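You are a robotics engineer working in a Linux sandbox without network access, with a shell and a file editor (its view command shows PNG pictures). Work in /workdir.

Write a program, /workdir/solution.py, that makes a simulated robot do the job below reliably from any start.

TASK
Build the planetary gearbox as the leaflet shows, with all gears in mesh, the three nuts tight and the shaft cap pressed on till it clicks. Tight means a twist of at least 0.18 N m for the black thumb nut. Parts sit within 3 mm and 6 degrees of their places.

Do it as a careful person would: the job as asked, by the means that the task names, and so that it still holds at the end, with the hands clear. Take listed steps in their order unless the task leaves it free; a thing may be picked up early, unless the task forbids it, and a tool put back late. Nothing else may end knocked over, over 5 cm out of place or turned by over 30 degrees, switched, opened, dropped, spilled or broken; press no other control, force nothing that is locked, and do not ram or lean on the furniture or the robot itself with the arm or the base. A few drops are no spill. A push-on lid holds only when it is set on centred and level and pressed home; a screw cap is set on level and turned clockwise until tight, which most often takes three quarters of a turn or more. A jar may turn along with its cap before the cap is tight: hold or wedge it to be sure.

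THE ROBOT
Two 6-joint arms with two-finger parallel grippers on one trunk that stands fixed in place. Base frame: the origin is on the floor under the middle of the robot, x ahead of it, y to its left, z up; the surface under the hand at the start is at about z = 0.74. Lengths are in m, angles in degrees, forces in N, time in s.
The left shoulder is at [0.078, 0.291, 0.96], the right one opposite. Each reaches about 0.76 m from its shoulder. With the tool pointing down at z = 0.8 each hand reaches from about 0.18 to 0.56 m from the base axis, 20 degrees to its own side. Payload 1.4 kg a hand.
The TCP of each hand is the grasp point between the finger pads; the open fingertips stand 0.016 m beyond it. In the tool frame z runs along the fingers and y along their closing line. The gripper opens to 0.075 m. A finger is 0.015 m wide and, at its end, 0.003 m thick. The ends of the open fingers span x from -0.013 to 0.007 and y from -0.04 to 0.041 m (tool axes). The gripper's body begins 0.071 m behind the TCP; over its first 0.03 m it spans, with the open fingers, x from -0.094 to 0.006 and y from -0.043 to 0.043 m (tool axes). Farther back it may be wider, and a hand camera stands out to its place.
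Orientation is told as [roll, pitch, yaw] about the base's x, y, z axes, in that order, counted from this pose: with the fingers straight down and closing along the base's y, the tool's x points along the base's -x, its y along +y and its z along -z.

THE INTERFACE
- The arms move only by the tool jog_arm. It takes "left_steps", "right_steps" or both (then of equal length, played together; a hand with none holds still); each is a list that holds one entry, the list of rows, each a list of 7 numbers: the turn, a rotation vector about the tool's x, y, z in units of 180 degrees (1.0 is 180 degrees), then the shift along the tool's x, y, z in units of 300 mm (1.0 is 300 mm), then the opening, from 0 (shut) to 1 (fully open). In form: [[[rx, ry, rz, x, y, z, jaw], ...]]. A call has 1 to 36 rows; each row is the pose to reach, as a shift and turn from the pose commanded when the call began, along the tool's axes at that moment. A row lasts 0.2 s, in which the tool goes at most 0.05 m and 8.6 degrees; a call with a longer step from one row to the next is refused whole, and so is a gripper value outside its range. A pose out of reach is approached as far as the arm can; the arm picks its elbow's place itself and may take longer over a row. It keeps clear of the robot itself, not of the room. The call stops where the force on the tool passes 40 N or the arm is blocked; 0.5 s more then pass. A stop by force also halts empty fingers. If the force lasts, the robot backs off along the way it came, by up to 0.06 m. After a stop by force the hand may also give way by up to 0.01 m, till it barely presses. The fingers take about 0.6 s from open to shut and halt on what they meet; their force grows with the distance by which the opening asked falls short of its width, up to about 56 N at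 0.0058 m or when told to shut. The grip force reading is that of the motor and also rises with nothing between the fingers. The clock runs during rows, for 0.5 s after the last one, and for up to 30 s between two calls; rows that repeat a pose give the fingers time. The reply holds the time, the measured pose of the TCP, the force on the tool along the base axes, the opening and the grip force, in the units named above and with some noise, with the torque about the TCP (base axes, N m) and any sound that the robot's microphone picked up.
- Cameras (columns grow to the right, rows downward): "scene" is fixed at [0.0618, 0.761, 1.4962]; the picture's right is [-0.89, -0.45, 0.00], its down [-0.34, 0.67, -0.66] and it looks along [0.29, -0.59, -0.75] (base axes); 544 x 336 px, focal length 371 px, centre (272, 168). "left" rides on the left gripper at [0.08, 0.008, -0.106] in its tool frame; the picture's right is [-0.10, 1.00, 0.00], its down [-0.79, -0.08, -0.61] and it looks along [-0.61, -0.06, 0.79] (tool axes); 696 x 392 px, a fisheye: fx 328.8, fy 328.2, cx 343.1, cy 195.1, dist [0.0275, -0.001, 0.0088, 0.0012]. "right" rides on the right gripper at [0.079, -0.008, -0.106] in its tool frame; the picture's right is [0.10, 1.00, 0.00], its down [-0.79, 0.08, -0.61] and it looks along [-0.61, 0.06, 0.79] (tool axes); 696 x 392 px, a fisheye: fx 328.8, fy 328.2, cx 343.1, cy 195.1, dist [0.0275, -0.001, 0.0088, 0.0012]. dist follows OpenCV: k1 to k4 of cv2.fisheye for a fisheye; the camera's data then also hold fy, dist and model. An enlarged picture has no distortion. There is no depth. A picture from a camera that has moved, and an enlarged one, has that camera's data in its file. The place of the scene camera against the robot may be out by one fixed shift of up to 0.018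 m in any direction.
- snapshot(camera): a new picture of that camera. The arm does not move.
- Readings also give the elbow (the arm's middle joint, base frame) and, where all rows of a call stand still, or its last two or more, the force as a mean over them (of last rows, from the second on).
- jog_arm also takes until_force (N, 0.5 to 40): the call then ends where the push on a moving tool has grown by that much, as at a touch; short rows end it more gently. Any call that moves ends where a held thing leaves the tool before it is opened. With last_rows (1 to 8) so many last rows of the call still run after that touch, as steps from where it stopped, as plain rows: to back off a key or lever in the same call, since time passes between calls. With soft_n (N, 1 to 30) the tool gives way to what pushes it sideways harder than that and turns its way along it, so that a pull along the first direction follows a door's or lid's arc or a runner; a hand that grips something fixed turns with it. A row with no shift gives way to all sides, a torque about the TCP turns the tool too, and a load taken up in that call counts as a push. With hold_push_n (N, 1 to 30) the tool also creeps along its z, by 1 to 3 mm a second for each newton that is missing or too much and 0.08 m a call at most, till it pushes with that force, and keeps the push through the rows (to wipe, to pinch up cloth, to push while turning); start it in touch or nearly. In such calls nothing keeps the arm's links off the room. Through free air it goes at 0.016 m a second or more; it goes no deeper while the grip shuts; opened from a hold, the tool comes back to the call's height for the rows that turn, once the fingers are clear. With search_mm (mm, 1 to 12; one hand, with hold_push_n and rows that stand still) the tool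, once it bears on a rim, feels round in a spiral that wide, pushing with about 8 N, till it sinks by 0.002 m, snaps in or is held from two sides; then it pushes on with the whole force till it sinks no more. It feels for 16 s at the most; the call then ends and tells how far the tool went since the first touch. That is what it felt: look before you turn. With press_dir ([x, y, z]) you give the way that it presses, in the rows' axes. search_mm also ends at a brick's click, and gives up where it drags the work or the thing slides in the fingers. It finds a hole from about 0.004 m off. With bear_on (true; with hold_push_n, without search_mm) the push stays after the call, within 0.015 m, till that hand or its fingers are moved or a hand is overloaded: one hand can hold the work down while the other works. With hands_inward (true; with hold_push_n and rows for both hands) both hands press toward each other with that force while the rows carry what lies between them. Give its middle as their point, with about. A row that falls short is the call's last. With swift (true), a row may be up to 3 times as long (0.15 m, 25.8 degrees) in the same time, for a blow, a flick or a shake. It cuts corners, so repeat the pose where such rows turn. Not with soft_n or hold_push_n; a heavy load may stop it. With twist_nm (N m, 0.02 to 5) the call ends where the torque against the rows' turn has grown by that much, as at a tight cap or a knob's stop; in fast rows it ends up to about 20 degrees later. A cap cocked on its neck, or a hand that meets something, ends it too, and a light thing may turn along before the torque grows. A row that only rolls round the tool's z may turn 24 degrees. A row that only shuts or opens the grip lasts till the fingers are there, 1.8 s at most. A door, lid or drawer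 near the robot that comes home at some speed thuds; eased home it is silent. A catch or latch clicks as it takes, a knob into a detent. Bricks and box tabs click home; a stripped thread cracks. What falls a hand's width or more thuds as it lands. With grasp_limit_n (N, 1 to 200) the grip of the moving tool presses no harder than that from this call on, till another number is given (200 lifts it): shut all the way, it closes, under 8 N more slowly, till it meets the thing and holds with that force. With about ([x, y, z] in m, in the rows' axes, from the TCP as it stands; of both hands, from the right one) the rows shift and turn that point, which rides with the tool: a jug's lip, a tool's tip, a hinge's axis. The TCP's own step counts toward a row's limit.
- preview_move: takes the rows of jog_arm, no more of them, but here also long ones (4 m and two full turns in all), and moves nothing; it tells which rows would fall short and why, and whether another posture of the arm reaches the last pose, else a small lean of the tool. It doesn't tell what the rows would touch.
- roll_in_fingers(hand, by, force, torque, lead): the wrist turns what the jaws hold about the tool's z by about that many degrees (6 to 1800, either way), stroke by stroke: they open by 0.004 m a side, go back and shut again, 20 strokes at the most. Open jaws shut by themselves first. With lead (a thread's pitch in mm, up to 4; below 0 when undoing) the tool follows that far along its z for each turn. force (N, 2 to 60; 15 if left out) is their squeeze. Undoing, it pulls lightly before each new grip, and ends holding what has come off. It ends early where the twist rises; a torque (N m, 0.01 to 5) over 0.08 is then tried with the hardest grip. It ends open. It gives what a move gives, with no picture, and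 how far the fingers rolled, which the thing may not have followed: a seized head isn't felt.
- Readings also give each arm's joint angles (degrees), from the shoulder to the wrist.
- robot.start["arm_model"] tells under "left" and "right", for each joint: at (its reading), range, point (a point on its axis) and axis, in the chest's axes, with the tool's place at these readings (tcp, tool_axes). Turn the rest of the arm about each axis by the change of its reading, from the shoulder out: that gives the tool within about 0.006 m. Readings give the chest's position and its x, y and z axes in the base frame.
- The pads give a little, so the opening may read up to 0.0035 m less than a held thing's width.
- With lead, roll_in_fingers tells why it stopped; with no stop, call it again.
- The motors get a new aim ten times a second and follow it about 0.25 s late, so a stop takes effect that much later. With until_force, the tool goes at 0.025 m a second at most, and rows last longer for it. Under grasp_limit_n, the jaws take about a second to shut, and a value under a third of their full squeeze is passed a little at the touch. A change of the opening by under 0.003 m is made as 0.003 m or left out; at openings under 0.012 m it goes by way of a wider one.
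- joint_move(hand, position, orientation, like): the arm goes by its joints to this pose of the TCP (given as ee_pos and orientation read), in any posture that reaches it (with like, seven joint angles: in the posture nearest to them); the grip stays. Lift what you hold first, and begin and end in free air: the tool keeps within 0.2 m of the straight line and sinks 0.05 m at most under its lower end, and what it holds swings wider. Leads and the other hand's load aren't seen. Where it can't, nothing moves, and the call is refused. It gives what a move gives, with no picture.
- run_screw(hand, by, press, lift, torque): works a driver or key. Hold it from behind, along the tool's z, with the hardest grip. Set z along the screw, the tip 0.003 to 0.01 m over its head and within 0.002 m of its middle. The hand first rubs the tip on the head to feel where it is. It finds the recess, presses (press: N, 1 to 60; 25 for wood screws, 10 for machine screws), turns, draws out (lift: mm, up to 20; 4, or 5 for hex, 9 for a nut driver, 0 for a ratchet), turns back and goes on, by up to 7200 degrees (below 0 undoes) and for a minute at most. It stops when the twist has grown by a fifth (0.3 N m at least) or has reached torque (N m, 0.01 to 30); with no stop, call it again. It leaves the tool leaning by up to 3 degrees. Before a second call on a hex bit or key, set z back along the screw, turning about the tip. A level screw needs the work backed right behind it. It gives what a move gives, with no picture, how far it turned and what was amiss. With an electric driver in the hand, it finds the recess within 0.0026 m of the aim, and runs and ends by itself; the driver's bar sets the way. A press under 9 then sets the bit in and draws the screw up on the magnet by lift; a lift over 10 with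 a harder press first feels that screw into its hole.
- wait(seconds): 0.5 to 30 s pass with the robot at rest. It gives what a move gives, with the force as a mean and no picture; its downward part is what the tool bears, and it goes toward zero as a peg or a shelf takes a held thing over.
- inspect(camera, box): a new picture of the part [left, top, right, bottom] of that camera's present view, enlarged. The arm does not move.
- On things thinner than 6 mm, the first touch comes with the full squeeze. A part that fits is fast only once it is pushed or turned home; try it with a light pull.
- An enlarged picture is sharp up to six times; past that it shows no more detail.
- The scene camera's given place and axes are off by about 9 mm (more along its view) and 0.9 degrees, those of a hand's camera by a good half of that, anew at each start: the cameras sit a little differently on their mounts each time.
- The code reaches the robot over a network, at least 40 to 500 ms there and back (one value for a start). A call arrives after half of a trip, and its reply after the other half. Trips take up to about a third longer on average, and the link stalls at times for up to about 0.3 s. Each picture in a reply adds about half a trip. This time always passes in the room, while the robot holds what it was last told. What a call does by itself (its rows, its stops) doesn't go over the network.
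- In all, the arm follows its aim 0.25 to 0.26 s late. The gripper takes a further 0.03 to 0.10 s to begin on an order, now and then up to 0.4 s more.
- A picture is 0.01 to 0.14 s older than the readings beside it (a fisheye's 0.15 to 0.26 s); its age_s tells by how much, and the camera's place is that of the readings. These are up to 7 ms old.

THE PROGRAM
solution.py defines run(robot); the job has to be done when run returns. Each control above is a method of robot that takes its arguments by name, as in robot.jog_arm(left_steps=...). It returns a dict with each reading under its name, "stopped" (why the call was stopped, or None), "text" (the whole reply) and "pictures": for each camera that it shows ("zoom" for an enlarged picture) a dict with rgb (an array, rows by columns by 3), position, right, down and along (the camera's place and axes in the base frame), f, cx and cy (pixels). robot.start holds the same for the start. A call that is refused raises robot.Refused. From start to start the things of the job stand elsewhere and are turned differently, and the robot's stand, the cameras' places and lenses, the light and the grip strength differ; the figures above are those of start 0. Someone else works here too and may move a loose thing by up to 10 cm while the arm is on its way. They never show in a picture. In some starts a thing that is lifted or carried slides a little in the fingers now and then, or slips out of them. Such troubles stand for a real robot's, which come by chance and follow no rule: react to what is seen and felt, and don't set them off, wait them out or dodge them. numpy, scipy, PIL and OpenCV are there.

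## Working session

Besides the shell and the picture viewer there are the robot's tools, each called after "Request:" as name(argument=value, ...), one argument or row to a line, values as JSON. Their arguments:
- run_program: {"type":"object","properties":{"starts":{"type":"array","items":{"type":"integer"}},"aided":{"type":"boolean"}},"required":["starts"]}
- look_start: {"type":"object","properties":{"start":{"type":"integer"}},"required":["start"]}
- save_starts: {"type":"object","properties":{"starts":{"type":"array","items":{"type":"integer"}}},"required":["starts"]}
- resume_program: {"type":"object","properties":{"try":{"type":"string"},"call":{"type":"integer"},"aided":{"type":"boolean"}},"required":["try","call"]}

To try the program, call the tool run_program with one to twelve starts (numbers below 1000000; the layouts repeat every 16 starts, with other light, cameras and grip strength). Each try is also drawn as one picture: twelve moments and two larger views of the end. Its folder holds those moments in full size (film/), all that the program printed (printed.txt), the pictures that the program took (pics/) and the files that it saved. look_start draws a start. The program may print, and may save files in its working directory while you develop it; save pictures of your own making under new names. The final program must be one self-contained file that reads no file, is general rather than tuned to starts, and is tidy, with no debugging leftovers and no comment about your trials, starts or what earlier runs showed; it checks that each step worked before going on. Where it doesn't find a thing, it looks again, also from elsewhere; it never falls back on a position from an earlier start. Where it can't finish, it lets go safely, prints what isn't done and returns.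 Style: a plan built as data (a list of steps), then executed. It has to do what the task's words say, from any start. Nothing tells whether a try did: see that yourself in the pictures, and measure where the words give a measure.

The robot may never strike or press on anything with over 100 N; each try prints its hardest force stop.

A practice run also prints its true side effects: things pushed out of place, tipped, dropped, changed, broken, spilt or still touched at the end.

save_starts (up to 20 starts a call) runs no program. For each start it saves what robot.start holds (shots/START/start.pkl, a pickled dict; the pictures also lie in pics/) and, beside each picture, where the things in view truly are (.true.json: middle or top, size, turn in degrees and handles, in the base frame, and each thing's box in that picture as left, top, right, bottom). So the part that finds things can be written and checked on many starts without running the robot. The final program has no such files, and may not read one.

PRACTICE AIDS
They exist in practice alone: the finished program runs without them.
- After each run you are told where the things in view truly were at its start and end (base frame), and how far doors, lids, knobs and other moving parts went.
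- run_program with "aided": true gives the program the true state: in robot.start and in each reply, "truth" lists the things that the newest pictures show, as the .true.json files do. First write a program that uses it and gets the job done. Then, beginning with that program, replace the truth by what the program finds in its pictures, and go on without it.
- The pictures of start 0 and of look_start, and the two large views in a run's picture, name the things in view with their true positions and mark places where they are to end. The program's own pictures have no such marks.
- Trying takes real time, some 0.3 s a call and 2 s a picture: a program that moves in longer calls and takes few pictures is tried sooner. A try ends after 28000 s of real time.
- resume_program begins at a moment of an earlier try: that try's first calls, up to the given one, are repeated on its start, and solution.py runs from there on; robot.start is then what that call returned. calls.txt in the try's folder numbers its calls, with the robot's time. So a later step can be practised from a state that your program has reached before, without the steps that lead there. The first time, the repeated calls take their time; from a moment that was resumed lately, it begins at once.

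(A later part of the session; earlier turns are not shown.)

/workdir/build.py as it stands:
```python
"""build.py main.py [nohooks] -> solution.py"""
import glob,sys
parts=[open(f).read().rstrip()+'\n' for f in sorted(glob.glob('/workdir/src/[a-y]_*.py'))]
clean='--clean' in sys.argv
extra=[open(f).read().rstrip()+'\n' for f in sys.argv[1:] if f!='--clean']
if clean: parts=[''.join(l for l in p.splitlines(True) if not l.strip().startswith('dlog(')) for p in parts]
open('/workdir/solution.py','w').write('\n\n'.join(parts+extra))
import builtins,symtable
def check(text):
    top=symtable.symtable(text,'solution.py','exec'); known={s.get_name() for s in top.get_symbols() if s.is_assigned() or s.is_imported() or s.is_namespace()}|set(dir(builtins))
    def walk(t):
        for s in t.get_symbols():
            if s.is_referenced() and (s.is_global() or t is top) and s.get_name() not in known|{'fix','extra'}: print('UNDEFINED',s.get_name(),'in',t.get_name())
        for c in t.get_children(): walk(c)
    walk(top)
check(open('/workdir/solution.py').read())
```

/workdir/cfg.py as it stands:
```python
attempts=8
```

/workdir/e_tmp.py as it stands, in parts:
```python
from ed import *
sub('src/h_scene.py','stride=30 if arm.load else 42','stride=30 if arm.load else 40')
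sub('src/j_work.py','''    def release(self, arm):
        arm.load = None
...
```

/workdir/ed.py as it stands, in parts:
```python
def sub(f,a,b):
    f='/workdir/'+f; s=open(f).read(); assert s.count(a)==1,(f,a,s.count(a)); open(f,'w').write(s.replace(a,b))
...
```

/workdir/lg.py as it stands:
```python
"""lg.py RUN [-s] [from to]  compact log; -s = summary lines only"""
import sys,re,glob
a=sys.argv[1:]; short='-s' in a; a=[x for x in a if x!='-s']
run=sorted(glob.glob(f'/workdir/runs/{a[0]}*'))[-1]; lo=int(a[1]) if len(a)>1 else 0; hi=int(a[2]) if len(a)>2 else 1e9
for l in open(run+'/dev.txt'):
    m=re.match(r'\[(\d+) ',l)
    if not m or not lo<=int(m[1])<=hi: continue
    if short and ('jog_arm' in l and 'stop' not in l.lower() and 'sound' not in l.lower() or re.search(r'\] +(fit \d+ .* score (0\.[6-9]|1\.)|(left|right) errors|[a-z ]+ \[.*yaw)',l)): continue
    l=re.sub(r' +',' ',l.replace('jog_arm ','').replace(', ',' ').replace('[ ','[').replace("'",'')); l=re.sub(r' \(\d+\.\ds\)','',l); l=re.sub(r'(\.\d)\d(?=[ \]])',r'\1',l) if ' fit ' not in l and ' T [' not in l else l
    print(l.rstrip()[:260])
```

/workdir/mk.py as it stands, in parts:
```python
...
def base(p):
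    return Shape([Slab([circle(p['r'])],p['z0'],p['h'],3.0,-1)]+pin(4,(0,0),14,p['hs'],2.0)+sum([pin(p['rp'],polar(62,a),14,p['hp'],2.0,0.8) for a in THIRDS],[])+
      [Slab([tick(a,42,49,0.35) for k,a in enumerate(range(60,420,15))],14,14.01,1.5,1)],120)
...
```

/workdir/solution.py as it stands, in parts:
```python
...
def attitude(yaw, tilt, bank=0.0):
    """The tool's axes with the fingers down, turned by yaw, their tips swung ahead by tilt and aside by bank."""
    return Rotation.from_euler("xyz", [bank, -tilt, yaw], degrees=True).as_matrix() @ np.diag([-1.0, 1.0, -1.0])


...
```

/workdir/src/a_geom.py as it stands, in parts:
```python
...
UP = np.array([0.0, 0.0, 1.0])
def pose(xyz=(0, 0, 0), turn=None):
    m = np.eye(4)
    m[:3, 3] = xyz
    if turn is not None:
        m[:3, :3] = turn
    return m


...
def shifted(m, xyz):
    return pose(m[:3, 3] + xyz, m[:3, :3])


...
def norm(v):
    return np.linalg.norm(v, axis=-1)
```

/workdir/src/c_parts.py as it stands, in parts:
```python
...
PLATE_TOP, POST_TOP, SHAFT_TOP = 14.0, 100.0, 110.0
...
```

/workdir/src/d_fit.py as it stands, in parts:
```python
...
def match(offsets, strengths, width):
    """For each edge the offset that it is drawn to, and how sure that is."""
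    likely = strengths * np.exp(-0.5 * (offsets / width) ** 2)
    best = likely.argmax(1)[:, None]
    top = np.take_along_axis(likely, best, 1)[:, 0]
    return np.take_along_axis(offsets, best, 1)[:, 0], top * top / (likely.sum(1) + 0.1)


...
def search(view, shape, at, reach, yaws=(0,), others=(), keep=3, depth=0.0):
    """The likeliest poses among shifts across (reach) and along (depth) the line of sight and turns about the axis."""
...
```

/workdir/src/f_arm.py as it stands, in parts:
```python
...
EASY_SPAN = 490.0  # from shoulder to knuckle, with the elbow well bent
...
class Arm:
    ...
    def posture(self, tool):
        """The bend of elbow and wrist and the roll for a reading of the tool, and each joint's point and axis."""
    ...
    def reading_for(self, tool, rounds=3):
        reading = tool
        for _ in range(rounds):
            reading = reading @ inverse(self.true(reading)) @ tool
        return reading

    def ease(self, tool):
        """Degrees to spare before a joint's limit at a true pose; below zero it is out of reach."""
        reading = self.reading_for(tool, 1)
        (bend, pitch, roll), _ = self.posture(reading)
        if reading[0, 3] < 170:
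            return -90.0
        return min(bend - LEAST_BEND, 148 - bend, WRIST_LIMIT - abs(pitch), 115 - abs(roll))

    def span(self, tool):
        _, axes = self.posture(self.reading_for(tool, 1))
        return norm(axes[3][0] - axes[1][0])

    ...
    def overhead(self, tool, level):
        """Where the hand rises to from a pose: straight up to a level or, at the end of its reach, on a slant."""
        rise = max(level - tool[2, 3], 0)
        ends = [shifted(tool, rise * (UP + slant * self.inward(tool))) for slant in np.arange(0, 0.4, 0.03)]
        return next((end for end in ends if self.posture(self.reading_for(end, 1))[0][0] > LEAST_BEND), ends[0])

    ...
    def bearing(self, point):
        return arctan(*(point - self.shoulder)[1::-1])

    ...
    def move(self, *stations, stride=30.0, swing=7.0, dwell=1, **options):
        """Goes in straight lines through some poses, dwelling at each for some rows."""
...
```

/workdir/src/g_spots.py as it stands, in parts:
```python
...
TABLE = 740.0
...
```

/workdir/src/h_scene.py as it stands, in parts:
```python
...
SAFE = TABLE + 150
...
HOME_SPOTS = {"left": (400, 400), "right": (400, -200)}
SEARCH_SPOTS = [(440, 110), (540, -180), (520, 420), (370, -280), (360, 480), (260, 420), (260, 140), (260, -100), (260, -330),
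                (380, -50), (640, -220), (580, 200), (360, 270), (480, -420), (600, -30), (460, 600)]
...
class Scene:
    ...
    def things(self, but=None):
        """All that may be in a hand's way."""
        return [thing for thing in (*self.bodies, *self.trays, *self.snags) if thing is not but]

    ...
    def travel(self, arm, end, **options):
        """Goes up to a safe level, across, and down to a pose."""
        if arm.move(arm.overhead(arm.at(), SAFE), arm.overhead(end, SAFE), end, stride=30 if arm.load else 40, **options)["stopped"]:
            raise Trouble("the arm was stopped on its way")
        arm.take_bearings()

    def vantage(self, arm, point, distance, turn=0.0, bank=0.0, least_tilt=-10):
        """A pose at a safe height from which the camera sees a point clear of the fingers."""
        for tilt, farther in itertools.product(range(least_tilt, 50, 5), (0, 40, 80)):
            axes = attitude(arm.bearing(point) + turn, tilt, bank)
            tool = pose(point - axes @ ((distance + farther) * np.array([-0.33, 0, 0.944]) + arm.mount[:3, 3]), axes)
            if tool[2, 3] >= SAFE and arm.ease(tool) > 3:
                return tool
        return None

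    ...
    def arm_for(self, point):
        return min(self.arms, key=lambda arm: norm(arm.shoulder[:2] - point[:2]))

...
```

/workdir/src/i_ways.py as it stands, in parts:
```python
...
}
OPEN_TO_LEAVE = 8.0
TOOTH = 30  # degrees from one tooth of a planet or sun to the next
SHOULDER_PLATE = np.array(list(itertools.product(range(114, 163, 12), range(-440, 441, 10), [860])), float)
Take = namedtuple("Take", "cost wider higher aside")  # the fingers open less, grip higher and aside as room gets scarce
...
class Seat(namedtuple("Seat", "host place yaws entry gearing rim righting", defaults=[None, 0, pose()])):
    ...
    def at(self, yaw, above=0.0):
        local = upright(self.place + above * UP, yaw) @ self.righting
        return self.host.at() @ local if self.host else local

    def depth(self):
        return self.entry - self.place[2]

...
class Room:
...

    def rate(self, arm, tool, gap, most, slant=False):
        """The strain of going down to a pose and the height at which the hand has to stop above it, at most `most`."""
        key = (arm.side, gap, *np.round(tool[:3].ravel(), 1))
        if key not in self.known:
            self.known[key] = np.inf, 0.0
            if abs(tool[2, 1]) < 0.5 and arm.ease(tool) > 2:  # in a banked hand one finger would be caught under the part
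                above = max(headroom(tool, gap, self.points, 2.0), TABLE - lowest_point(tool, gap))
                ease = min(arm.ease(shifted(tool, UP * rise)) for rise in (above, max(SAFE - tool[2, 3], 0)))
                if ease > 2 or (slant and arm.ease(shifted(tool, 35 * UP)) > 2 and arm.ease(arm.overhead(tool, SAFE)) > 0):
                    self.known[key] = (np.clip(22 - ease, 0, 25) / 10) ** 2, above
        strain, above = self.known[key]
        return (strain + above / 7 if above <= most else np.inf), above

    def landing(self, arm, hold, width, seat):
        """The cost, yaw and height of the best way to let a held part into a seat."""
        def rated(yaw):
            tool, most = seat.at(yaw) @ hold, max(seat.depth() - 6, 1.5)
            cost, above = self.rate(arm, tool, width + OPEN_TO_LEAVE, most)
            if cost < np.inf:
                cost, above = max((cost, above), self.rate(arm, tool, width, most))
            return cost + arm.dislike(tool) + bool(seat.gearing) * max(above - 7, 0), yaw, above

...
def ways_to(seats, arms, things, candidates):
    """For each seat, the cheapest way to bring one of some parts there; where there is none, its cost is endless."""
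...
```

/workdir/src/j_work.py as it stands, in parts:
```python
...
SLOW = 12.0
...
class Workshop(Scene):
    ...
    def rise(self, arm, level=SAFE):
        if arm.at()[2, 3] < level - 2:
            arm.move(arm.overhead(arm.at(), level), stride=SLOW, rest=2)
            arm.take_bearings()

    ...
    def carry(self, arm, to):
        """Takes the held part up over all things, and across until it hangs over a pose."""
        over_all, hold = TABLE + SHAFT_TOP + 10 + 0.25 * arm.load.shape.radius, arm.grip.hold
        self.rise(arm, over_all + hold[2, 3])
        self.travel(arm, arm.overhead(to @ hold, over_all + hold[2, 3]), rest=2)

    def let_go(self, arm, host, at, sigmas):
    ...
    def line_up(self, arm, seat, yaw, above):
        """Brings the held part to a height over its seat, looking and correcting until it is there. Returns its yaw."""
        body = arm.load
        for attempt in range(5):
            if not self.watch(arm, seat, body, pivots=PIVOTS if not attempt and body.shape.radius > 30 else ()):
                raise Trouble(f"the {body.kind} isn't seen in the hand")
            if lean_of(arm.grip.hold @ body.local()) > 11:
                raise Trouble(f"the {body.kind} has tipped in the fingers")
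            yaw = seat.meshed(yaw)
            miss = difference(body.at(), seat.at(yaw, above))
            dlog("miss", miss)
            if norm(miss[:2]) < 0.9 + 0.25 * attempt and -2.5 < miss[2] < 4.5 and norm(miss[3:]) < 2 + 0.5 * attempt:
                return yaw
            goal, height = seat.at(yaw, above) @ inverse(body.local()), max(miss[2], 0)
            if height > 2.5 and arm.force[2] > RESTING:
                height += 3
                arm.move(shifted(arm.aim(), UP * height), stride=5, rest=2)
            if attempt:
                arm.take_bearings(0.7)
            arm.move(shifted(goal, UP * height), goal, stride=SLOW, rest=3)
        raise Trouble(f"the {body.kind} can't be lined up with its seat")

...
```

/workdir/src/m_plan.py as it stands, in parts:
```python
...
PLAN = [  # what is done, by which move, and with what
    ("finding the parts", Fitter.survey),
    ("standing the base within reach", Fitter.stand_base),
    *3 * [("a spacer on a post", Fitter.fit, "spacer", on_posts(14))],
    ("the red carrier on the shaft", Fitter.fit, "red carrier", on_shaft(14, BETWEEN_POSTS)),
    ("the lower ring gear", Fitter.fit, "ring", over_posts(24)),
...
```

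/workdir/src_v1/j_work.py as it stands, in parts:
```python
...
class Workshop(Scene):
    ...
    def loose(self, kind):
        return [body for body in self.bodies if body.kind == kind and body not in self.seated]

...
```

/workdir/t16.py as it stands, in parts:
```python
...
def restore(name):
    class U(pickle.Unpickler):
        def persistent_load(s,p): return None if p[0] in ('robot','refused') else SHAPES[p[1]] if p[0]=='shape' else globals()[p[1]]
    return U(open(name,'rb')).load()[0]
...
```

View /workdir/v/m.png

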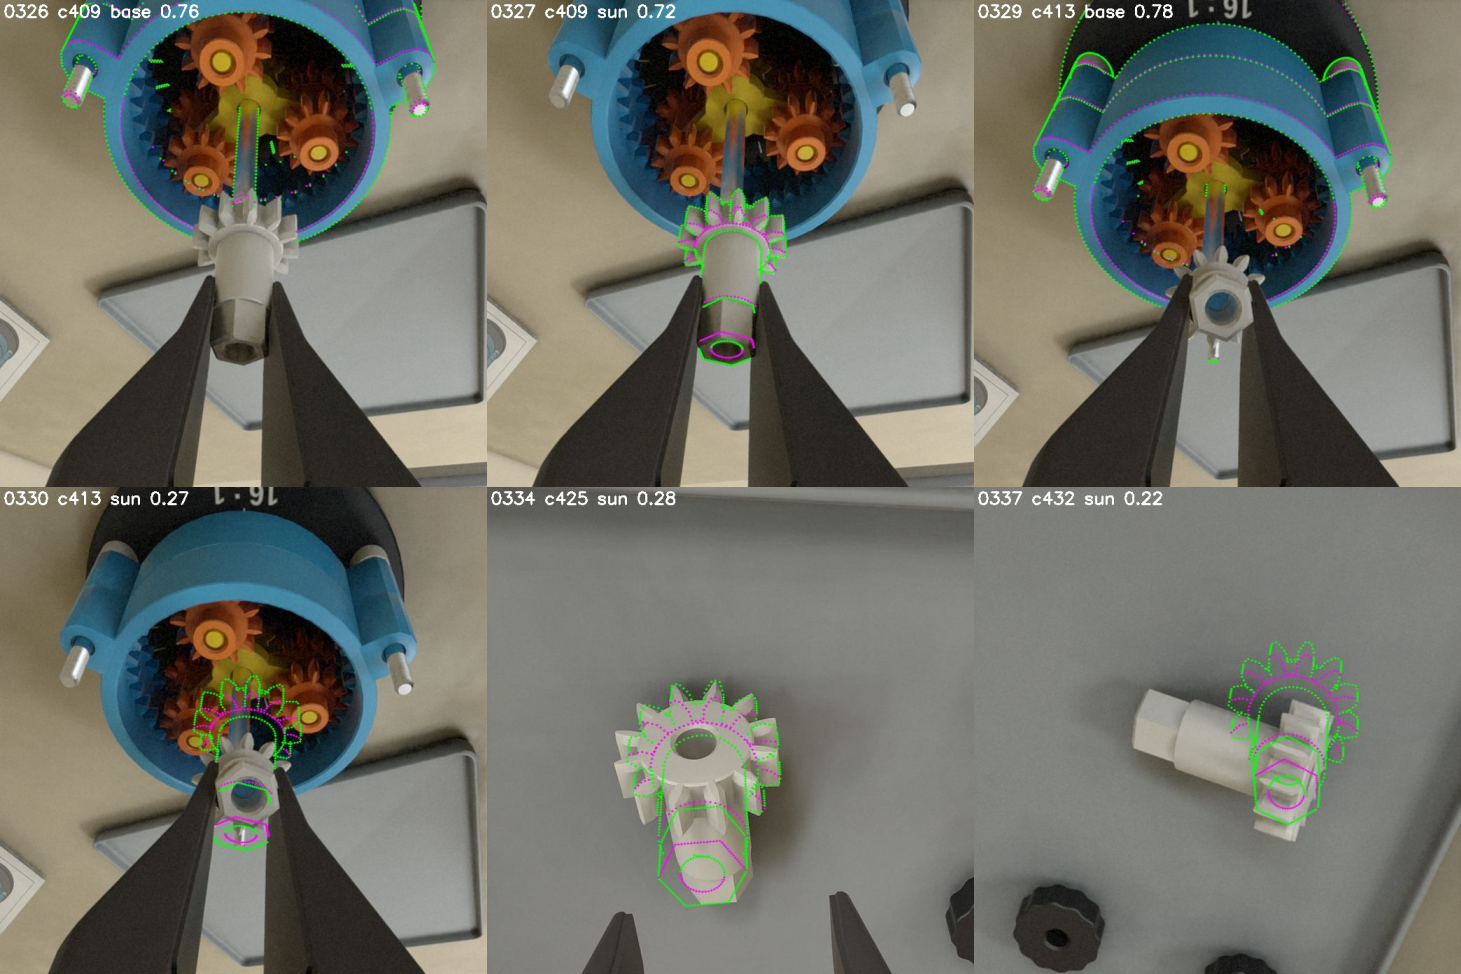

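```bash
cd /workdir && cp solution.py sol_042_dev.py && cat > x_probe.py <<'E'
def run(robot):
    np.set_printoptions(precision=1,suppress=True,linewidth=170)
    print(robot.start['text'])
    def show(r):
        print(np.array(r['right_ee_pos'])*1000,r['right_orientation'],'F',r['right_contact_force'],'J',r['right_joint angles'],'E',r['right_elbow'],r['stopped'])
    r=robot.wait(seconds=0.5); show(r); print(r['text'])
    for shift in [(3,-1.5,0),(0,0,-4),(0,0,-4),(0,0,-3),(0,0,11),(-3,1.5,0),(-3,3,0),(0,0,-8),(0,0,8)]:
        bank,pitch,yaw=r['right_orientation']; R=attitude(yaw,-pitch,bank); s=R.T@np.array(shift)/300
        r=robot.jog_arm(right_steps=[[[0,0,0,*s,0]]*3]); print(shift,end=' '); show(r)
E
python build.py --clean x_probe.py; python - <<'E'
import pickle
s=pickle.load(open('/workdir/shots/0/start.pkl','rb'))
m=s['arm_model']['right']
for j in (m['joints'] if 'joints' in m else m): print(j if not isinstance(j,str) else (j,m[j]))
E
```

```text
('at', [-26.45, 5.38, 0.0, 91.03, 83.28, 90.43, -26.29])
('range', [[-148.0, 173.0], [-88.0, 118.0], [0.0, 0.0], [2.0, 175.0], [-88.0, 88.0], [2.0, 178.0], [-118.0, 118.0]])
('point', [[0.06, -0.3, -0.0409], [0.0779, -0.3089, 0.0], [0.0779, -0.3089, 0.0], [0.1001, -0.3199, 0.2628], [0.3241, -0.4314, 0.2951], [0.3598, -0.4491, 0.2213], [0.3245, -0.4319, 0.1858]])
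('axis', [[0.0, 0.0, 1.0], [0.4454, 0.8953, 0.0], [0.0, 0.0, 0.0], [0.4454, 0.8953, 0.0], [0.4454, 0.8953, 0.0], [-0.8953, 0.4454, -0.0053], [0.0014, -0.009, -1.0]])
('slides', [False, False, False, False, False, False, False])
('tcp', [0.2807, -0.4329, 0.0547])
('tool_axes', [[-1.0, 0.0028, -0.0015], [0.0029, 1.0, -0.009], [0.0014, -0.009, -1.0]])
```

Request:
resume_program(
  try="042_start19",
  call=407,
)

```text
start 19: the program ran to its end; ended at 885 s after 10 calls; force stops 0; side effects: gb sun is still touched; picture: runs/043_start19/film.png
truly, at the start (base frame, m): gearbox base middle [0.381, 0.171, 0.795], turned -8.0 degrees; red planet carrier middle [0.299, 0.358, 0.758], turned -81.0 degrees; yellow planet carrier middle [0.469, 0.364, 0.767], turned -106.0 degrees; ring gear middle [0.318, 0.517, 0.758], turned -119.0 degrees; planet gear middle [0.287, -0.01, 0.753], turned -90.0 degrees; planet gear middle [0.287, -0.078, 0.753], turned -73.0 degrees; planet gear middle [0.287, -0.146, 0.753], turned -56.0 degrees; ring gear middle [0.467, 0.53, 0.758], turned -91.0 degrees; planet gear middle [0.355, -0.014, 0.753], turned -81.0 degrees; planet gear middle [0.355, -0.082, 0.753], turned -64.0 degrees; planet gear middle [0.355, -0.15, 0.753], turned -47.0 degrees; sun gear middle [0.29, -0.22, 0.767], turned -90.0 degrees; gearbox bridge middle [0.462, -0.185, 0.748], turned -82.0 degrees; crank handle middle [0.489, -0.03, 0.76], turned -68.0 degrees; white spacer middle [0.362, 0.427, 0.749], turned -91.0 degrees; white spacer middle [0.384, 0.378, 0.749], turned -91.0 degrees
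truly, at the end (base frame, m): gearbox base middle [0.341, 0.174, 0.795], turned -24.0 degrees; red planet carrier middle [0.348, 0.176, 0.768], turned 108.0 degrees; yellow planet carrier middle [0.336, 0.178, 0.787], turned -126.0 degrees; ring gear middle [0.346, 0.167, 0.778], turned -144.0 degrees; planet gear middle [0.37, 0.183, 0.773], turned 11.0 degrees; planet gear middle [0.335, 0.144, 0.773], turned -108.0 degrees; planet gear middle [0.318, 0.192, 0.801], turned -28.0 degrees; ring gear middle [0.346, 0.167, 0.806], turned -144.0 degrees; planet gear middle [0.319, 0.194, 0.773], turned -48.0 degrees; planet gear middle [0.369, 0.185, 0.801], turned 1.0 degrees; planet gear middle [0.338, 0.144, 0.801], turned -90.0 degrees; sun gear middle [0.335, 0.173, 0.888], turned -134.0 degrees; gearbox bridge middle [0.462, -0.185, 0.748], turned -82.0 degrees; crank handle middle [0.489, -0.03, 0.76], turned -68.0 degrees; white spacer middle [0.379, 0.124, 0.759], turned 147.0 degrees; white spacer middle [0.367, 0.23, 0.759], turned -164.0 degrees
nger_force: 55.9
right_joint angles: [61.3, 57.5, 0.0, 33.3, 61.2, 88.1, 5.9]
right_elbow: [0.1761, -0.087, 1.102]
right joints allow a turn about the tool's z of: [110.0, -120.0]
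chest position: [-0.0, 0.0001, 0.9601]
chest axes: [[1.0, 0.0, 0.0], [0.0, 1.0, 0.0], [0.0, 0.0, 1.0]]
[321.6 198.8 927.3] [5.1, -27.9, 54.7] F [-3.7, -7.6, -2.0] J [61.3, 57.5, 0.0, 33.1, 61.2, 88.1, 5.9] E [0.1761, -0.087, 1.102] None
time: 874.1
left_ee_pos: [0.2778, 0.4474, 0.9651]
left_orientation: [-0.2, -3.1, 27.4]
left_contact_force: [0.3, 0.4, -0.4]
left_mean force: [-0.2, -0.33, -0.1]
left_wrist_torque: [0.04, -0.03, 0.0]
left_finger_gap: 0.0246
left_finger_force: 0.1
left_joint angles: [-33.4, 4.8, 0.0, 102.5, 69.7, 89.4, -6.0]
left_elbow: [0.095, 0.3231, 1.2232]
right_ee_pos: [0.3216, 0.1988, 0.9273]
right_orientation: [5.1, -27.9, 54.7]
right_contact_force: [-3.7, -7.6, -2.0]
right_mean force: [-4.02, -7.69, -2.53]
right_wrist_torque: [0.11, -0.01, 0.0]
right_finger_gap: 0.0164
right_finger_force: 56.0
right_joint angles: [61.3, 57.5, 0.0, 33.1, 61.2, 88.1, 5.9]
right_elbow: [0.1761, -0.087, 1.102]
chest position: [-0.0, 0.0001, 0.9601]
chest axes: [[1.0, 0.0, 0.0], [0.0, 1.0, 0.0], [0.0, 0.0, 1.0]]
(3, -1.5, 0) [324.5 197.7 927.4] [5.1, -28.0, 54.4] F [-1.6, -2.9, 0.0] J [61.0, 57.5, 0.0, 33.0, 61.1, 88.0, 5.8] E [0.178, -0.0881, 1.102] None
(0, 0, -4) [323.  195.8 920.6] [4.9, -27.2, 54.5] F [4.1, 7.2, 1.3] J [61.0, 57.3, 0.0, 34.8, 60.4, 88.0, 5.8] E [0.177, -0.088, 1.103] None
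(0, 0, -4) [323.4 195.5 916.2] [4.9, -27.1, 54.5] F [2.9, 7.3, 1.1] J [61.0, 56.9, 0.0, 36.6, 59.1, 88.0, 5.8] E [0.1772, -0.089, 1.1041] None
(0, 0, -3) [324.1 196.5 913.7] [5.0, -27.3, 54.5] F [2.2, 5.2, 0.1] J [61.0, 57.0, 0.0, 37.0, 58.4, 88.0, 5.8] E [0.1772, -0.089, 1.1041] None
(0, 0, 11) [324.  197.4 925.1] [5.0, -27.5, 54.5] F [-3.0, -3.9, -3.0] J [61.0, 58.0, 0.0, 32.6, 61.6, 88.0, 5.8] E [0.1781, -0.087, 1.1002] None
(-3, 1.5, 0) [321.3 198.  925.2] [5.0, -27.4, 54.6] F [3.4, 4.4, 1.4] J [61.3, 58.0, 0.0, 32.5, 61.8, 88.1, 5.9] E [0.177, -0.086, 1.1] None
(-3, 3, 0) [317.9 201.4 926.2] [5.0, -27.6, 54.7] F [1.0, 1.3, 1.2] J [61.8, 58.3, 0.0, 31.7, 62.0, 88.3, 6.3] E [0.1759, -0.084, 1.0991] None
(0, 0, -8) [317.4 200.5 915.4] [5.0, -27.1, 54.7] F [4.4, 8.6, 1.5] J [61.8, 57.7, 0.0, 35.2, 59.6, 88.3, 6.3] E [0.1749, -0.0862, 1.1009] None
(0, 0, 8) [318.3 201.6 926.8] [5.1, -27.9, 54.6] F [-3.2, -6.8, -2.6] J [61.8, 58.0, 0.0, 32.1, 61.6, 88.3, 6.3] E [0.1751, -0.085, 1.0999] None
```

```bash
cd /workdir && cat > t59.py <<'E'
from t16 import *
import re,collections
shop=restore('runs/040_start3/state_01_c79.pkl'); out=[]
for run in sorted(glob.glob('runs/03[78]_start*')+glob.glob('runs/042_start*')):
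    step=''; worst={}
    for l in open(run+'/dev.txt'):
        m=re.search(r'STEP (\d+) (.*)',l)
        if m: step=m[1]+' '+m[2].strip()[:14]
        m=re.match(r'\[(\d+) \d+s\] +jog_arm (\w+) \d+ .*?\[([-\d. ]+)\] \[(.*?)\] F \[(.*?)\].*gap (\S+) (\S+)',l)
        if m:
            arm=shop.left if m[2]=='left' else shop.right; p=np.array(m[3].split(),float); b,pi,y=eval(m[4]); F=np.array(eval(m[5]))
            bend=arm.posture(pose(p,attitude(y,-pi,b)))[0][0]
            out.append((bend,norm(F),run[5:],int(m[1]),step,m[2][0],p,float(m[7])>30))
B=np.array([o[0] for o in out]); F=np.array([o[1] for o in out])
for lo,hi in ((0,12),(12,15),(15,18),(18,21),(21,25),(25,30),(30,40),(40,200)):
    s=(B>=lo)&(B<hi); print(lo,hi,s.sum(),np.percentile(F[s],[50,90,100]) if s.any() else '')
for o in sorted(out,key=lambda o:o[0])[:45]: print('%.0f F%.0f'%o[:2],*o[2:])
E
python t59.py
```

```text
0 12 1 [7.34 7.34 7.34]
12 15 3 [7.74 9.16 9.52]
15 18 5 [ 7.46  9.93 10.97]
18 21 21 [ 5.2  10.72 12.61]
21 25 32 [ 5.61  8.11 10.99]
25 30 76 [ 5.55  7.49 11.66]
30 40 493 [ 4.17  6.76 12.75]
40 200 15556 [ 2.17  5.36 29.56]
12 F7 042_start19 414 15 the sun gear 1 r [320.6 193.3 938. ] True
12 F10 042_start19 410 15 the sun gear r [313.7 184.8 895.7] True
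14 F4 042_start23 73 0 finding the pa r [392.3  97.9 991.3] False
15 F8 042_start16 90 0 finding the pa r [395.   87.  937.7] False
16 F5 038_start102 430 15 the sun gear r [423.8  85.3 905.2] True
17 F1 038_start101 390 15 the sun gear 1 r [412.1 139.  901.6] True
17 F7 038_start108 664 23 the crank r [ 685.2 -196.1  890.9] True
17 F11 038_start102 116 0 finding the pa r [ 541.4 -218.8  945.2] False
18 F8 042_start16 781 24 the cap on the l [586.4  49.8 888.3] True
18 F6 042_start18 214 7 a lower planet r [316.9 110.  906.3] False
18 F2 038_start102 322 11 the upper ring l [534.3 494.5 906.2] True
18 F2 037_start85 397 16 the bridge r [369.8 150.2 888.8] False
19 F4 042_start22 327 11 the upper ring l [534.8 493.2 905.8] True
19 F4 037_start80 77 0 finding the pa r [395.1  83.5 938.9] False
19 F5 038_start101 387 15 the sun gear r [412.9 141.8 895.5] True
19 F5 042_start16 271 8 a lower planet r [348.3 116.5 899.1] False
19 F11 042_start19 407 15 the sun gear r [321.1 198.3 926. ] True
19 F6 037_start87 95 0 finding the pa r [ 581.6 -203.9  900.6] False
20 F8 042_start22 454 15 the sun gear r [422.2  85.9 896.4] True
20 F6 037_start83 385 16 the bridge r [282.1 198.9 911.4] True
20 F3 038_start101 389 15 the sun gear r [412.  140.  892.5] True
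20 F10 042_start19 804 23 the crank 1 r [298.  166.6 954.1] False
20 F13 042_start18 254 8 a lower planet r [317.3 108.7 906.4] False
20 F6 037_start85 389 16 the bridge r [367.5 144.4 894.7] True
20 F4 042_start22 113 0 finding the pa r [ 540.3 -219.4  946.8] False
20 F7 037_start84 74 0 finding the pa r [440.4  44.2 975.4] False
21 F11 042_start21 725 23 the crank 1 r [355.8  97.8 964.6] False
21 F4 038_start101 385 15 the sun gear r [410.7 140.9 892.3] True
21 F2 038_start109 115 0 finding the pa r [ 524.4 -217.8  980.6] False
21 F5 042_start22 452 15 the sun gear r [422.2  84.1 893.2] True
21 F6 038_start101 383 15 the sun gear r [411.2 142.3 895.8] True
21 F2 037_start80 260 9 a lower planet r [341.7 146.5 892.7] False
21 F5 042_start22 450 15 the sun gear r [422.7  83.6 904.9] True
21 F2 038_start102 751 24 the cap on the r [654.4  -0.8 872.9] True
22 F5 038_start102 432 15 the sun gear r [421.4  85.3 893.1] True
22 F6 038_start100 78 0 finding the pa r [437.9  44.4 976.3] False
22 F1 042_start22 840 24 the cap on the r [654.2  -1.4 876.3] True
22 F11 038_start101 379 15 the sun gear r [410.9 139.8 903.4] True
22 F5 038_start102 438 15 the sun gear r [421.7  86.  891. ] False
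22 F7 037_start82 242 7 a lower planet r [313.1 110.7 904.7] False
23 F6 037_start87 610 21 a nut on a pos r [350.  153.8 896.8] False
23 F8 038_start99 80 0 finding the pa r [331.7 142.5 956.8] False
23 F5 038_start98 259 8 a lower planet r [317.8 107.2 906.5] False
23 F8 037_start83 362 15 the sun gear r [325.5 194.8 922.4] True
23 F8 038_start100 117 0 finding the pa r [ 548.3 -209.   952.1] False
```

```bash
cd /workdir && cat > t60.py <<'E'
from t16 import *
import time
from multiprocessing import Pool
runs=sorted(glob.glob('runs/038_start*')+glob.glob('runs/042_start*'))
def one(a):
    run,k=a; shop=restore(sorted(glob.glob(f'{run}/state_{k:02d}*'),key=lambda s:int(s.split('_c')[-1][:-4]))[0]); _,_,kind,seats_of=PLAN[k]
    if not shop.loose(kind): return a,'none'
    way=max(ways_to(seats_of(shop),shop.arms,shop.things(),shop.loose(kind)),key=lambda w:w.cost)
    if way.cost==np.inf: return a,'INF'
    t=way.seat.at(way.yaw)@way.grip.hold; top=max(SAFE,TABLE+SHAFT_TOP+10+0.25*way.body.shape.radius+way.grip.hold[2,3])
    return a,f'{way.arm.side[0]} {way.grip.tilt:2d} c{way.cost:4.1f} b{way.arm.posture(way.arm.reading_for(shifted(t,UP*(top-t[2,3]))))[0][0]:3.0f}'
if __name__=='__main__':
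    ks=[10,15,16,23]
    with Pool(2) as p: res=dict(p.map(one,[(r,k) for r in runs for k in ks],1))
    for r in runs: print(r[5:].ljust(13),' | '.join(res[r,k].ljust(16) for k in ks))
E
python t60.py > /tmp/before.txt; python - <<'E'
from ed import *
f='src/i_ways.py'
sub(f,'''    def rate(self, arm, tool, gap, most, slant=False):
        """The strain of going down to a pose and the height at which the hand has to stop above it, at most `most`."""
        key = (arm.side, gap, *np.round''','''    def rate(self, arm, tool, gap, most, level=SAFE, slant=False):
        """The strain of going down from a level to a pose, and how far short of it the hand has to stop, at most `most`."""
        key = (arm.side, gap, level, *np.round''')
sub(f,'max(SAFE - tool[2, 3], 0)))','max(level - tool[2, 3], 0)))')
sub(f,'''        def rated(yaw):
            tool, most = seat.at(yaw) @ hold, max(seat.depth() - 6, 1.5)
            cost, above = self.rate(arm, tool, width + OPEN_TO_LEAVE, most)
            if cost < np.inf:
                cost, above = max((cost, above), self.rate(arm, tool, width, most))
''','''        most, level = max(seat.depth() - 6, 1.5), max(SAFE, OVER_ALL + hold[2, 3] + 15) if seat.host else SAFE

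        def rated(yaw):
            tool = seat.at(yaw) @ hold
            cost, above = self.rate(arm, tool, width + OPEN_TO_LEAVE, most, level)
            if cost < np.inf:
                cost, above = max((cost, above), self.rate(arm, tool, width, most, level))
''')
sub(f,'OPEN_TO_LEAVE = 8.0\n','OPEN_TO_LEAVE = 8.0\nOVER_ALL = TABLE + SHAFT_TOP + 10  # the least height of a carried part\n')
f='src/j_work.py'
sub(f,'''        over_all, hold = TABLE + SHAFT_TOP + 10 + 0.25 * arm.load.shape.radius, arm.grip.hold
        self.rise(arm, over_all + hold[2, 3])
        self.travel(arm, arm.overhead(to @ hold, over_all + hold[2, 3]), rest=2)
''','''        level = OVER_ALL + 0.25 * arm.load.shape.radius + arm.grip.hold[2, 3]
        self.rise(arm, level)
        self.travel(arm, arm.overhead(to @ arm.grip.hold, level), rest=2)
''')
sub(f,'arm.move(shifted(goal, UP * height), goal, stride=SLOW, rest=3)','arm.move(arm.overhead(goal, goal[2, 3] + height), goal, stride=SLOW, rest=3)')
E
python t60.py > /tmp/after.txt; paste -d'\n' /tmp/before.txt /tmp/after.txt
```

```text
038_start100  l 10 c 0.0 b 88  | r 20 c 0.7 b 39  | r 10 c 0.5 b 36  | r 20 c 0.7 b 57 
038_start100  l 10 c 0.0 b 88  | r 20 c 0.7 b 47  | r 10 c 0.6 b 36  | r 20 c 0.7 b 57 
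038_start101  l 10 c 0.2 b 77  | r 28 c 3.2 b 21  | r 28 c 3.3 b 23  | r 36 c 4.7 b 40 
038_start101  l 10 c 0.2 b 80  | r 36 c 4.7 b 45  | r 28 c 3.6 b 23  | r 36 c 4.7 b 40 
038_start102  l 20 c 0.7 b 82  | r 20 c 1.9 b 20  | r 20 c 0.8 b 49  | r 28 c 4.4 b 37 
038_start102  l 20 c 0.7 b 82  | r 28 c 2.2 b 43  | r 20 c 0.8 b 49  | r 28 c 4.4 b 37 
038_start104  l 10 c 0.0 b 79  | r  0 c 0.8 b 55  | r 10 c 0.0 b 59  | r 10 c 0.0 b 57 
038_start104  l 10 c 0.0 b 82  | r  0 c 1.2 b 55  | r 10 c 0.0 b 59  | r 10 c 0.0 b 57 
038_start105  l 10 c 0.0 b 62  | r 10 c 0.0 b 62  | r 10 c 0.0 b 58  | r 10 c 0.0 b 77 
038_start105  l 10 c 0.0 b 57  | r 10 c 0.0 b 62  | r 10 c 0.0 b 58  | r 10 c 0.0 b 70 
038_start107  l 10 c 0.0 b 78  | r 10 c 0.2 b 51  | r 10 c 0.0 b 64  | r 10 c 0.0 b 53 
038_start107  l 10 c 0.0 b 78  | r 10 c 0.2 b 51  | r 10 c 0.0 b 64  | r 10 c 0.0 b 53 
038_start108  l 10 c 0.0 b 93  | r 10 c 0.9 b 28  | r 10 c 0.0 b 55  | r 44 c10.5 b100 
038_start108  l 10 c 0.0 b 93  | r 20 c 1.0 b 54  | r 10 c 0.0 b 55  | r 44 c10.5 b100 
038_start109  l 10 c 0.0 b 83  | r 20 c 0.7 b 48  | r 10 c 0.0 b 49  | r 20 c 1.1 b 41 
038_start109  l 10 c 0.0 b 83  | r 20 c 0.7 b 48  | r 10 c 0.0 b 49  | r 20 c 1.1 b 41 
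038_start96   l 10 c 0.0 b 87  | r 28 c 2.2 b 34  | r 20 c 0.7 b 38  | r 20 c 1.0 b 29 
038_start96   l 10 c 0.0 b 87  | r 28 c 2.5 b 34  | r 20 c 0.7 b 38  | r 20 c 1.6 b 29 
038_start97   l 10 c 0.0 b 78  | r 10 c 0.0 b 49  | r 10 c 0.0 b 63  | r 20 c 0.7 b 70 
038_start97   l 10 c 0.0 b 78  | r 10 c 0.5 b 49  | r 10 c 0.0 b 63  | r 20 c 0.7 b 70 
038_start98   l 10 c 0.0 b 84  | r  0 c 2.3 b 35  | r 10 c 0.0 b 46  | r 10 c 0.1 b 30 
038_start98   l 10 c 0.0 b 84  | r 20 c 3.4 b 50  | r 10 c 0.0 b 46  | r 10 c 0.6 b 30 
038_start99   l 10 c 0.0 b 89  | l 28 c 2.3 b106  | r 28 c 2.3 b 34  | r 20 c 0.7 b 32 
038_start99   l 10 c 0.0 b 89  | l 28 c 2.3 b106  | r 28 c 2.3 b 34  | r 20 c 0.7 b 38 
042_start16   l 10 c 0.0 b 89  | r 28 c 2.2 b 33  | r 20 c 0.7 b 38  | r 20 c 0.9 b 32 
042_start16   l 10 c 0.0 b 89  | r 28 c 2.4 b 35  | r 20 c 0.7 b 38  | r 20 c 1.2 b 32 
042_start17   l 10 c 0.0 b 79  | r 10 c 0.0 b 51  | r 10 c 0.0 b 65  | r 20 c 0.7 b 71 
042_start17   l 10 c 0.0 b 79  | r 10 c 0.4 b 51  | r 10 c 0.0 b 65  | r 20 c 0.7 b 71 
042_start18   l 10 c 0.0 b 89  | r  0 c 2.4 b 34  | r 10 c 0.0 b 46  | r 10 c 0.0 b 38 
042_start18   l 10 c 0.0 b 89  | r 20 c 3.5 b 45  | r 10 c 0.0 b 46  | r 10 c 0.0 b 47 
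042_start19   l 10 c 0.0 b 93  | r 20 c 1.8 b 21  | r 20 c 1.6 b 23  | l 20 c 0.7 b111 
042_start19   l 10 c 0.0 b 93  | l 28 c 2.3 b106  | r 20 c 1.8 b 23  | l 20 c 0.7 b111 
042_start20   l 10 c 0.0 b 88  | r 20 c 0.7 b 38  | r 10 c 0.5 b 36  | r 20 c 0.7 b 55 
042_start20   l 10 c 0.0 b 88  | r 20 c 0.7 b 47  | r 10 c 0.7 b 36  | r 20 c 0.7 b 55 
042_start21   l 10 c 0.2 b 78  | r 36 c 4.7 b 43  | r 36 c 4.7 b 39  | r 36 c 4.7 b 42 
042_start21   l 10 c 0.2 b 83  | r 36 c 4.7 b 43  | r 36 c 4.7 b 39  | r 36 c 4.7 b 42 
042_start22   l 20 c 0.7 b 79  | r 20 c 1.7 b 21  | r 20 c 0.8 b 50  | r 36 c 4.7 b 48 
042_start22   l 20 c 0.7 b 79  | r 28 c 2.2 b 46  | r 20 c 0.8 b 50  | r 36 c 4.7 b 48 
042_start23   l 10 c 0.0 b 98  | l 28 c 2.2 b 98  | r 28 c 2.3 b 39  | l 36 c 4.7 b105 
042_start23   l 10 c 0.0 b 98  | l 28 c 2.2 b 98  | r 28 c 2.3 b 39  | l 36 c 4.7 b105 
```

```bash
cd /workdir && python lg.py 042_start23 386 420 | grep -v "lag\|crept" | cut -c1-200; grep -c "WAY UP" runs/042_start*/dev.txt
```

```text
[386 907s] left 1 [359.2 215. 831.4] [-1.8 -27.1 -71.8] F [1.1 -0.4 -0.1] T [-0.01 0.04 0.03] gap 26.6 0.1
[387 909s] left 7 [358.3 214.3 888.8] [-1.7 -27.2 -72.0] F [0.6 -0.3 -1.6] T [0.01 -0.01 -0.03] gap 26.6 0.0
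[388 909s] fit 317 l base score 0.71 n 1009 d [0.51 0.2 0.33 0.01 -0.09 0.06] at [360.31 213.72 739.41] yaw 13.2
[388 909s] fit 318 l sun score 0.77 n 559 d [-0.47 0.95 1.05 -0.05 -0.02 0.71] at [359.54 214.4 792.14] yaw 1.0
[388 909s] sits sun [-0.2 0.0 0.0 -0.0 -0. -0. ]
[388 909s] STEP 16 the bridge
[388 909s] WAY (right 28 33) cost 2.3 None
[389 917s] left 19 [275. 436.2 966. ] [0.6 0.2 32.1] F [0.9 0.6 0.5] T [0.01 0.01 -0.03] gap 26.6 0.0
[390 922s] right 23 [472.4 -183.2 793.5] [-1.3 -28.1 70.6] F [0.5 0.5 1.5] T [0.01 0.01 -0.04] gap 32.6 0.1
[391 922s] fit 319 r bridge score 0.90 n 610 d [-0.26 -0.43 0.17 0.11 -0.02 0.02] at [488.45 -136.72 742.81] yaw 7.9
[392 926s] right 8 {until_force: 30} [471.3 -183. 762.4] [-0.9 -28.2 70.3] F [-1.1 -1.0 1.7] T [-0.01 0.02 0.0] gap 32.6 0.0
[393 927s] right 1 [471.4 -182.8 762.4] [-0.9 -28.2 70.4] F [0.1 -0.2 1.4] T [0.01 0.05 0.01] gap 16.9 54.2
[394 929s] right 14 [470.7 -181.8 806.7] [-0.8 -28.2 70.5] F [0.2 0.1 -2.8] T [0.01 -0.07 0.03] gap 0.0 41.9 stopped in row 5 (right hand): the held thing left the tool; the commanded pose is now the 
[394 929s] TROUBLE Trouble(the bridge has slipped from the fingers)
[394 929s] STEP 16 the bridge 1
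[395 930s] right 1 [470.4 -181.8 805.9] [-0.7 -28.1 70.4] F [0.5 -0.1 -0.5] T [0.01 -0.01 0.04] gap 7.9 0.0
[396 933s] right 10 [470.2 -182.7 889.2] [-0.7 -28.1 70.4] F [-0.2 0.7 -1.2] T [0.0 -0.02 -0.02] gap 7.9 0.1
[397 937s] right 18 [269.2 -441.4 966.8] [-0.1 0.0 -27.6] F [-2.5 0.8 -0.7] T [0.0 0.01 0.02] gap 7.9 0.0
[398 940s] left 9 [378. 194.7 896.8] [0.1 10.5 -13.6] F [-3.7 1.5 -0.2] T [-0.01 -0.02 0.03] gap 26.6 0.2
[399 940s] fit 320 l base score 0.76 n 1220 d [-0.13 0.21 -0.09 -0.06 0.17 0.07] at [359.64 213.72 739.04] yaw 13.2
[400 944s] left 10 [275.7 435.3 964.3] [0.8 0.3 32.1] F [-1.0 -1.3 -2.0] T [0.01 -0.06 0.0] gap 26.6 0.0
[401 947s] right 13 [413.8 -138.8 955. ] [0.0 -9.8 8.4] F [1.4 1.6 1.3] T [0.01 0.03 -0.04] gap 7.9 0.0
[403 947s] fit 321 r bridge score 0.94 n 689 d [-0.47 2.25 -0.6 -0.05 0.11 -0.21] at [486.64 -137.69 741.9 ] yaw 7.9
[403 947s] colour blue 199 0.6 1.10
[403 947s] fit 322 r bridge score 0.94 n 689 d [-0. 0. -0.6 -0.05 0.11 -0. ] at [486.64 -137.69 741.9 ] yaw 7.9
[403 947s] WAY (right 28 33) cost 2.3 None
[404 956s] right 17 [454.5 -104.9 794.1] [-1.7 -27.5 -49.3] F [-0.2 0.0 1.2] T [0.01 0.0 -0.01] gap 32.9 0.0
[405 956s] fit 323 r bridge score 0.94 n 618 d [-1.02 1.11 0.32 -0.01 0.01 0.19] at [485.42 -136.66 742.66] yaw 8.0
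[406 959s] right 8 {until_force: 30} [454.7 -103.3 763.9] [-1.3 -27.6 -49.4] F [0.4 -0.2 -0.4] T [-0.02 0.03 0.05] gap 32.9 0.1
[407 960s] right 1 [454.9 -103.4 763.9] [-1.3 -27.6 -49.4] F [0.7 0.4 2.8] T [-0.04 0.02 0.02] gap 16.9 54.4
[408 962s] right 14 [454.6 -104.1 817.8] [-1.3 -27.6 -49.4] F [1.2 -0.7 -2.8] T [0.01 -0.04 0.0] gap 0.0 42.1 stopped in row 6 (right hand): the held thing left the tool; the commanded pose is now the
[408 962s] TROUBLE Trouble(the bridge has slipped from the fingers)
[408 962s] STEP 16 the bridge 2
[409 964s] right 1 [454.7 -104.4 817.1] [-1.4 -27.6 -49.4] F [0.3 1.3 -0.9] T [0.0 -0.03 -0.04] gap 7.9 0.0
[410 966s] right 9 [455.6 -104.2 890. ] [-1.5 -27.6 -49.4] F [0.9 0.1 -2.3] T [0.0 -0.04 -0.01] gap 7.9 0.1
[411 970s] right 14 [267.7 -445.1 965.5] [-0.4 0.1 -27.8] F [-2.5 0.7 -1.4] T [-0.04 0.02 -0.04] gap 7.9 0.1
[412 973s] left 11 [377.5 195.3 895. ] [0.1 10.7 -13.8] F [2.2 -0.7 0.3] T [0.0 -0.02 0.02] gap 26.6 0.0
[413 973s] fit 324 l base score 0.76 n 1198 d [0.02 -0.17 0.08 -0.09 0.14 -0.01] at [359.97 213.5 739.18] yaw 13.2
[414 977s] left 10 [274.2 437.2 964.4] [0.9 0.3 32.1] F [-0.8 -0.1 -1.9] T [0.01 -0.04 -0.07] gap 26.6 0.0
[415 980s] right 13 [409.7 -141.4 959.7] [0.2 -10.0 8.9] F [-4.6 -2.1 -1.9] T [0.03 -0.08 0.1] gap 7.9 0.1
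[417 980s] fit 325 r bridge score 0.95 n 648 d [0.61 1.51 -0.77 -0.02 0.09 -1.79] at [481.75 -133.66 741.73] yaw 6.2
[417 980s] colour blue 199 0.6 1.09
[417 980s] fit 326 r bridge score 0.95 n 648 d [-0. 0. -0.77 -0.02 0.09 -0. ] at [481.75 -133.66 741.73] yaw 6.2
[417 980s] WAY (left 28 33) cost 2.4 None
[418 988s] right 12 [267.1 -442.6 966.6] [-0.6 0.2 -28.0] F [-4.2 2.7 -1.9] T [-0.02 0.01 -0.07] gap 7.9 0.1
[419 994s] left 24 [454. -104.2 798.4] [-2.9 -28.6 -50.5] F [-2.2 3.0 -0.1] T [0.0 -0.01 0.01] gap 32.8 0.0
[420 994s] fit 327 l bridge score 0.95 n 655 d [-1.55 -0.31 0.52 -0.02 0.01 -0.01] at [480.13 -134.12 742.76] yaw 6.2
runs/042_start16/dev.txt:0
runs/042_start17/dev.txt:0
runs/042_start18/dev.txt:0
runs/042_start19/dev.txt:1
runs/042_start20/dev.txt:0
runs/042_start21/dev.txt:0
runs/042_start22/dev.txt:0
runs/042_start23/dev.txt:0
```

```bash
cd /workdir && python - <<'E'
from ed import *
sub('src/h_scene.py','if tool[2, 3] >= SAFE and arm.ease(tool) > 3:','if tool[2, 3] >= SAFE and arm.ease(tool) > 3 and arm.span(tool) < EASY_SPAN + 15:')
E
cat > t61.py <<'E'
from t16 import *
bad=0;n=0
for run in sorted(glob.glob('runs/042_start*'))[:6]:
    shop=restore(sorted(glob.glob(run+'/state_01*'))[0])
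    for spot in SEARCH_SPOTS:
        for turn in (0,50,-50):
            s=np.r_[spot,TABLE]; arm=shop.arm_for(s); t=shop.vantage(arm,s,350,turn-0.7*arm.bearing(s),least_tilt=10 if s[0]>300 else -5); n+=1
            if t is None: bad+=1; print(run,spot,turn,'none')
    for arm in shop.arms:
        print(run,arm.side,[shop.vantage(arm,np.r_[HOME_SPOTS[arm.side],TABLE],d,t) is not None for d,t in ((400,0),(350,40),(350,-40),(350,0))],shop.vantage(arm,shop.base.at()[:3,3]+33*UP,300) is not None)
print(bad,n)
E
python t61.py
```

```text
runs/042_start16 (600, -30) -50 none
runs/042_start16 (460, 600) -50 none
runs/042_start16 left [True, True, True, True] True
runs/042_start16 right [True, True, True, True] True
runs/042_start17 (640, -220) -50 none
runs/042_start17 (600, -30) -50 none
runs/042_start17 (460, 600) -50 none
runs/042_start17 left [True, True, True, True] True
runs/042_start17 right [True, True, True, True] True
runs/042_start18 (600, -30) -50 none
runs/042_start18 (460, 600) -50 none
runs/042_start18 left [True, True, True, True] True
runs/042_start18 right [True, True, True, True] True
runs/042_start19 (600, -30) -50 none
runs/042_start19 (460, 600) -50 none
runs/042_start19 left [True, True, True, True] True
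runs/042_start19 right [True, True, True, True] True
runs/042_start20 (600, -30) -50 none
runs/042_start20 (460, 600) -50 none
runs/042_start20 left [True, True, True, True] True
runs/042_start20 right [True, True, True, True] True
runs/042_start21 (600, -30) -50 none
runs/042_start21 (460, 600) -50 none
runs/042_start21 left [True, True, True, True] True
runs/042_start21 right [True, True, True, True] True
13 288
```

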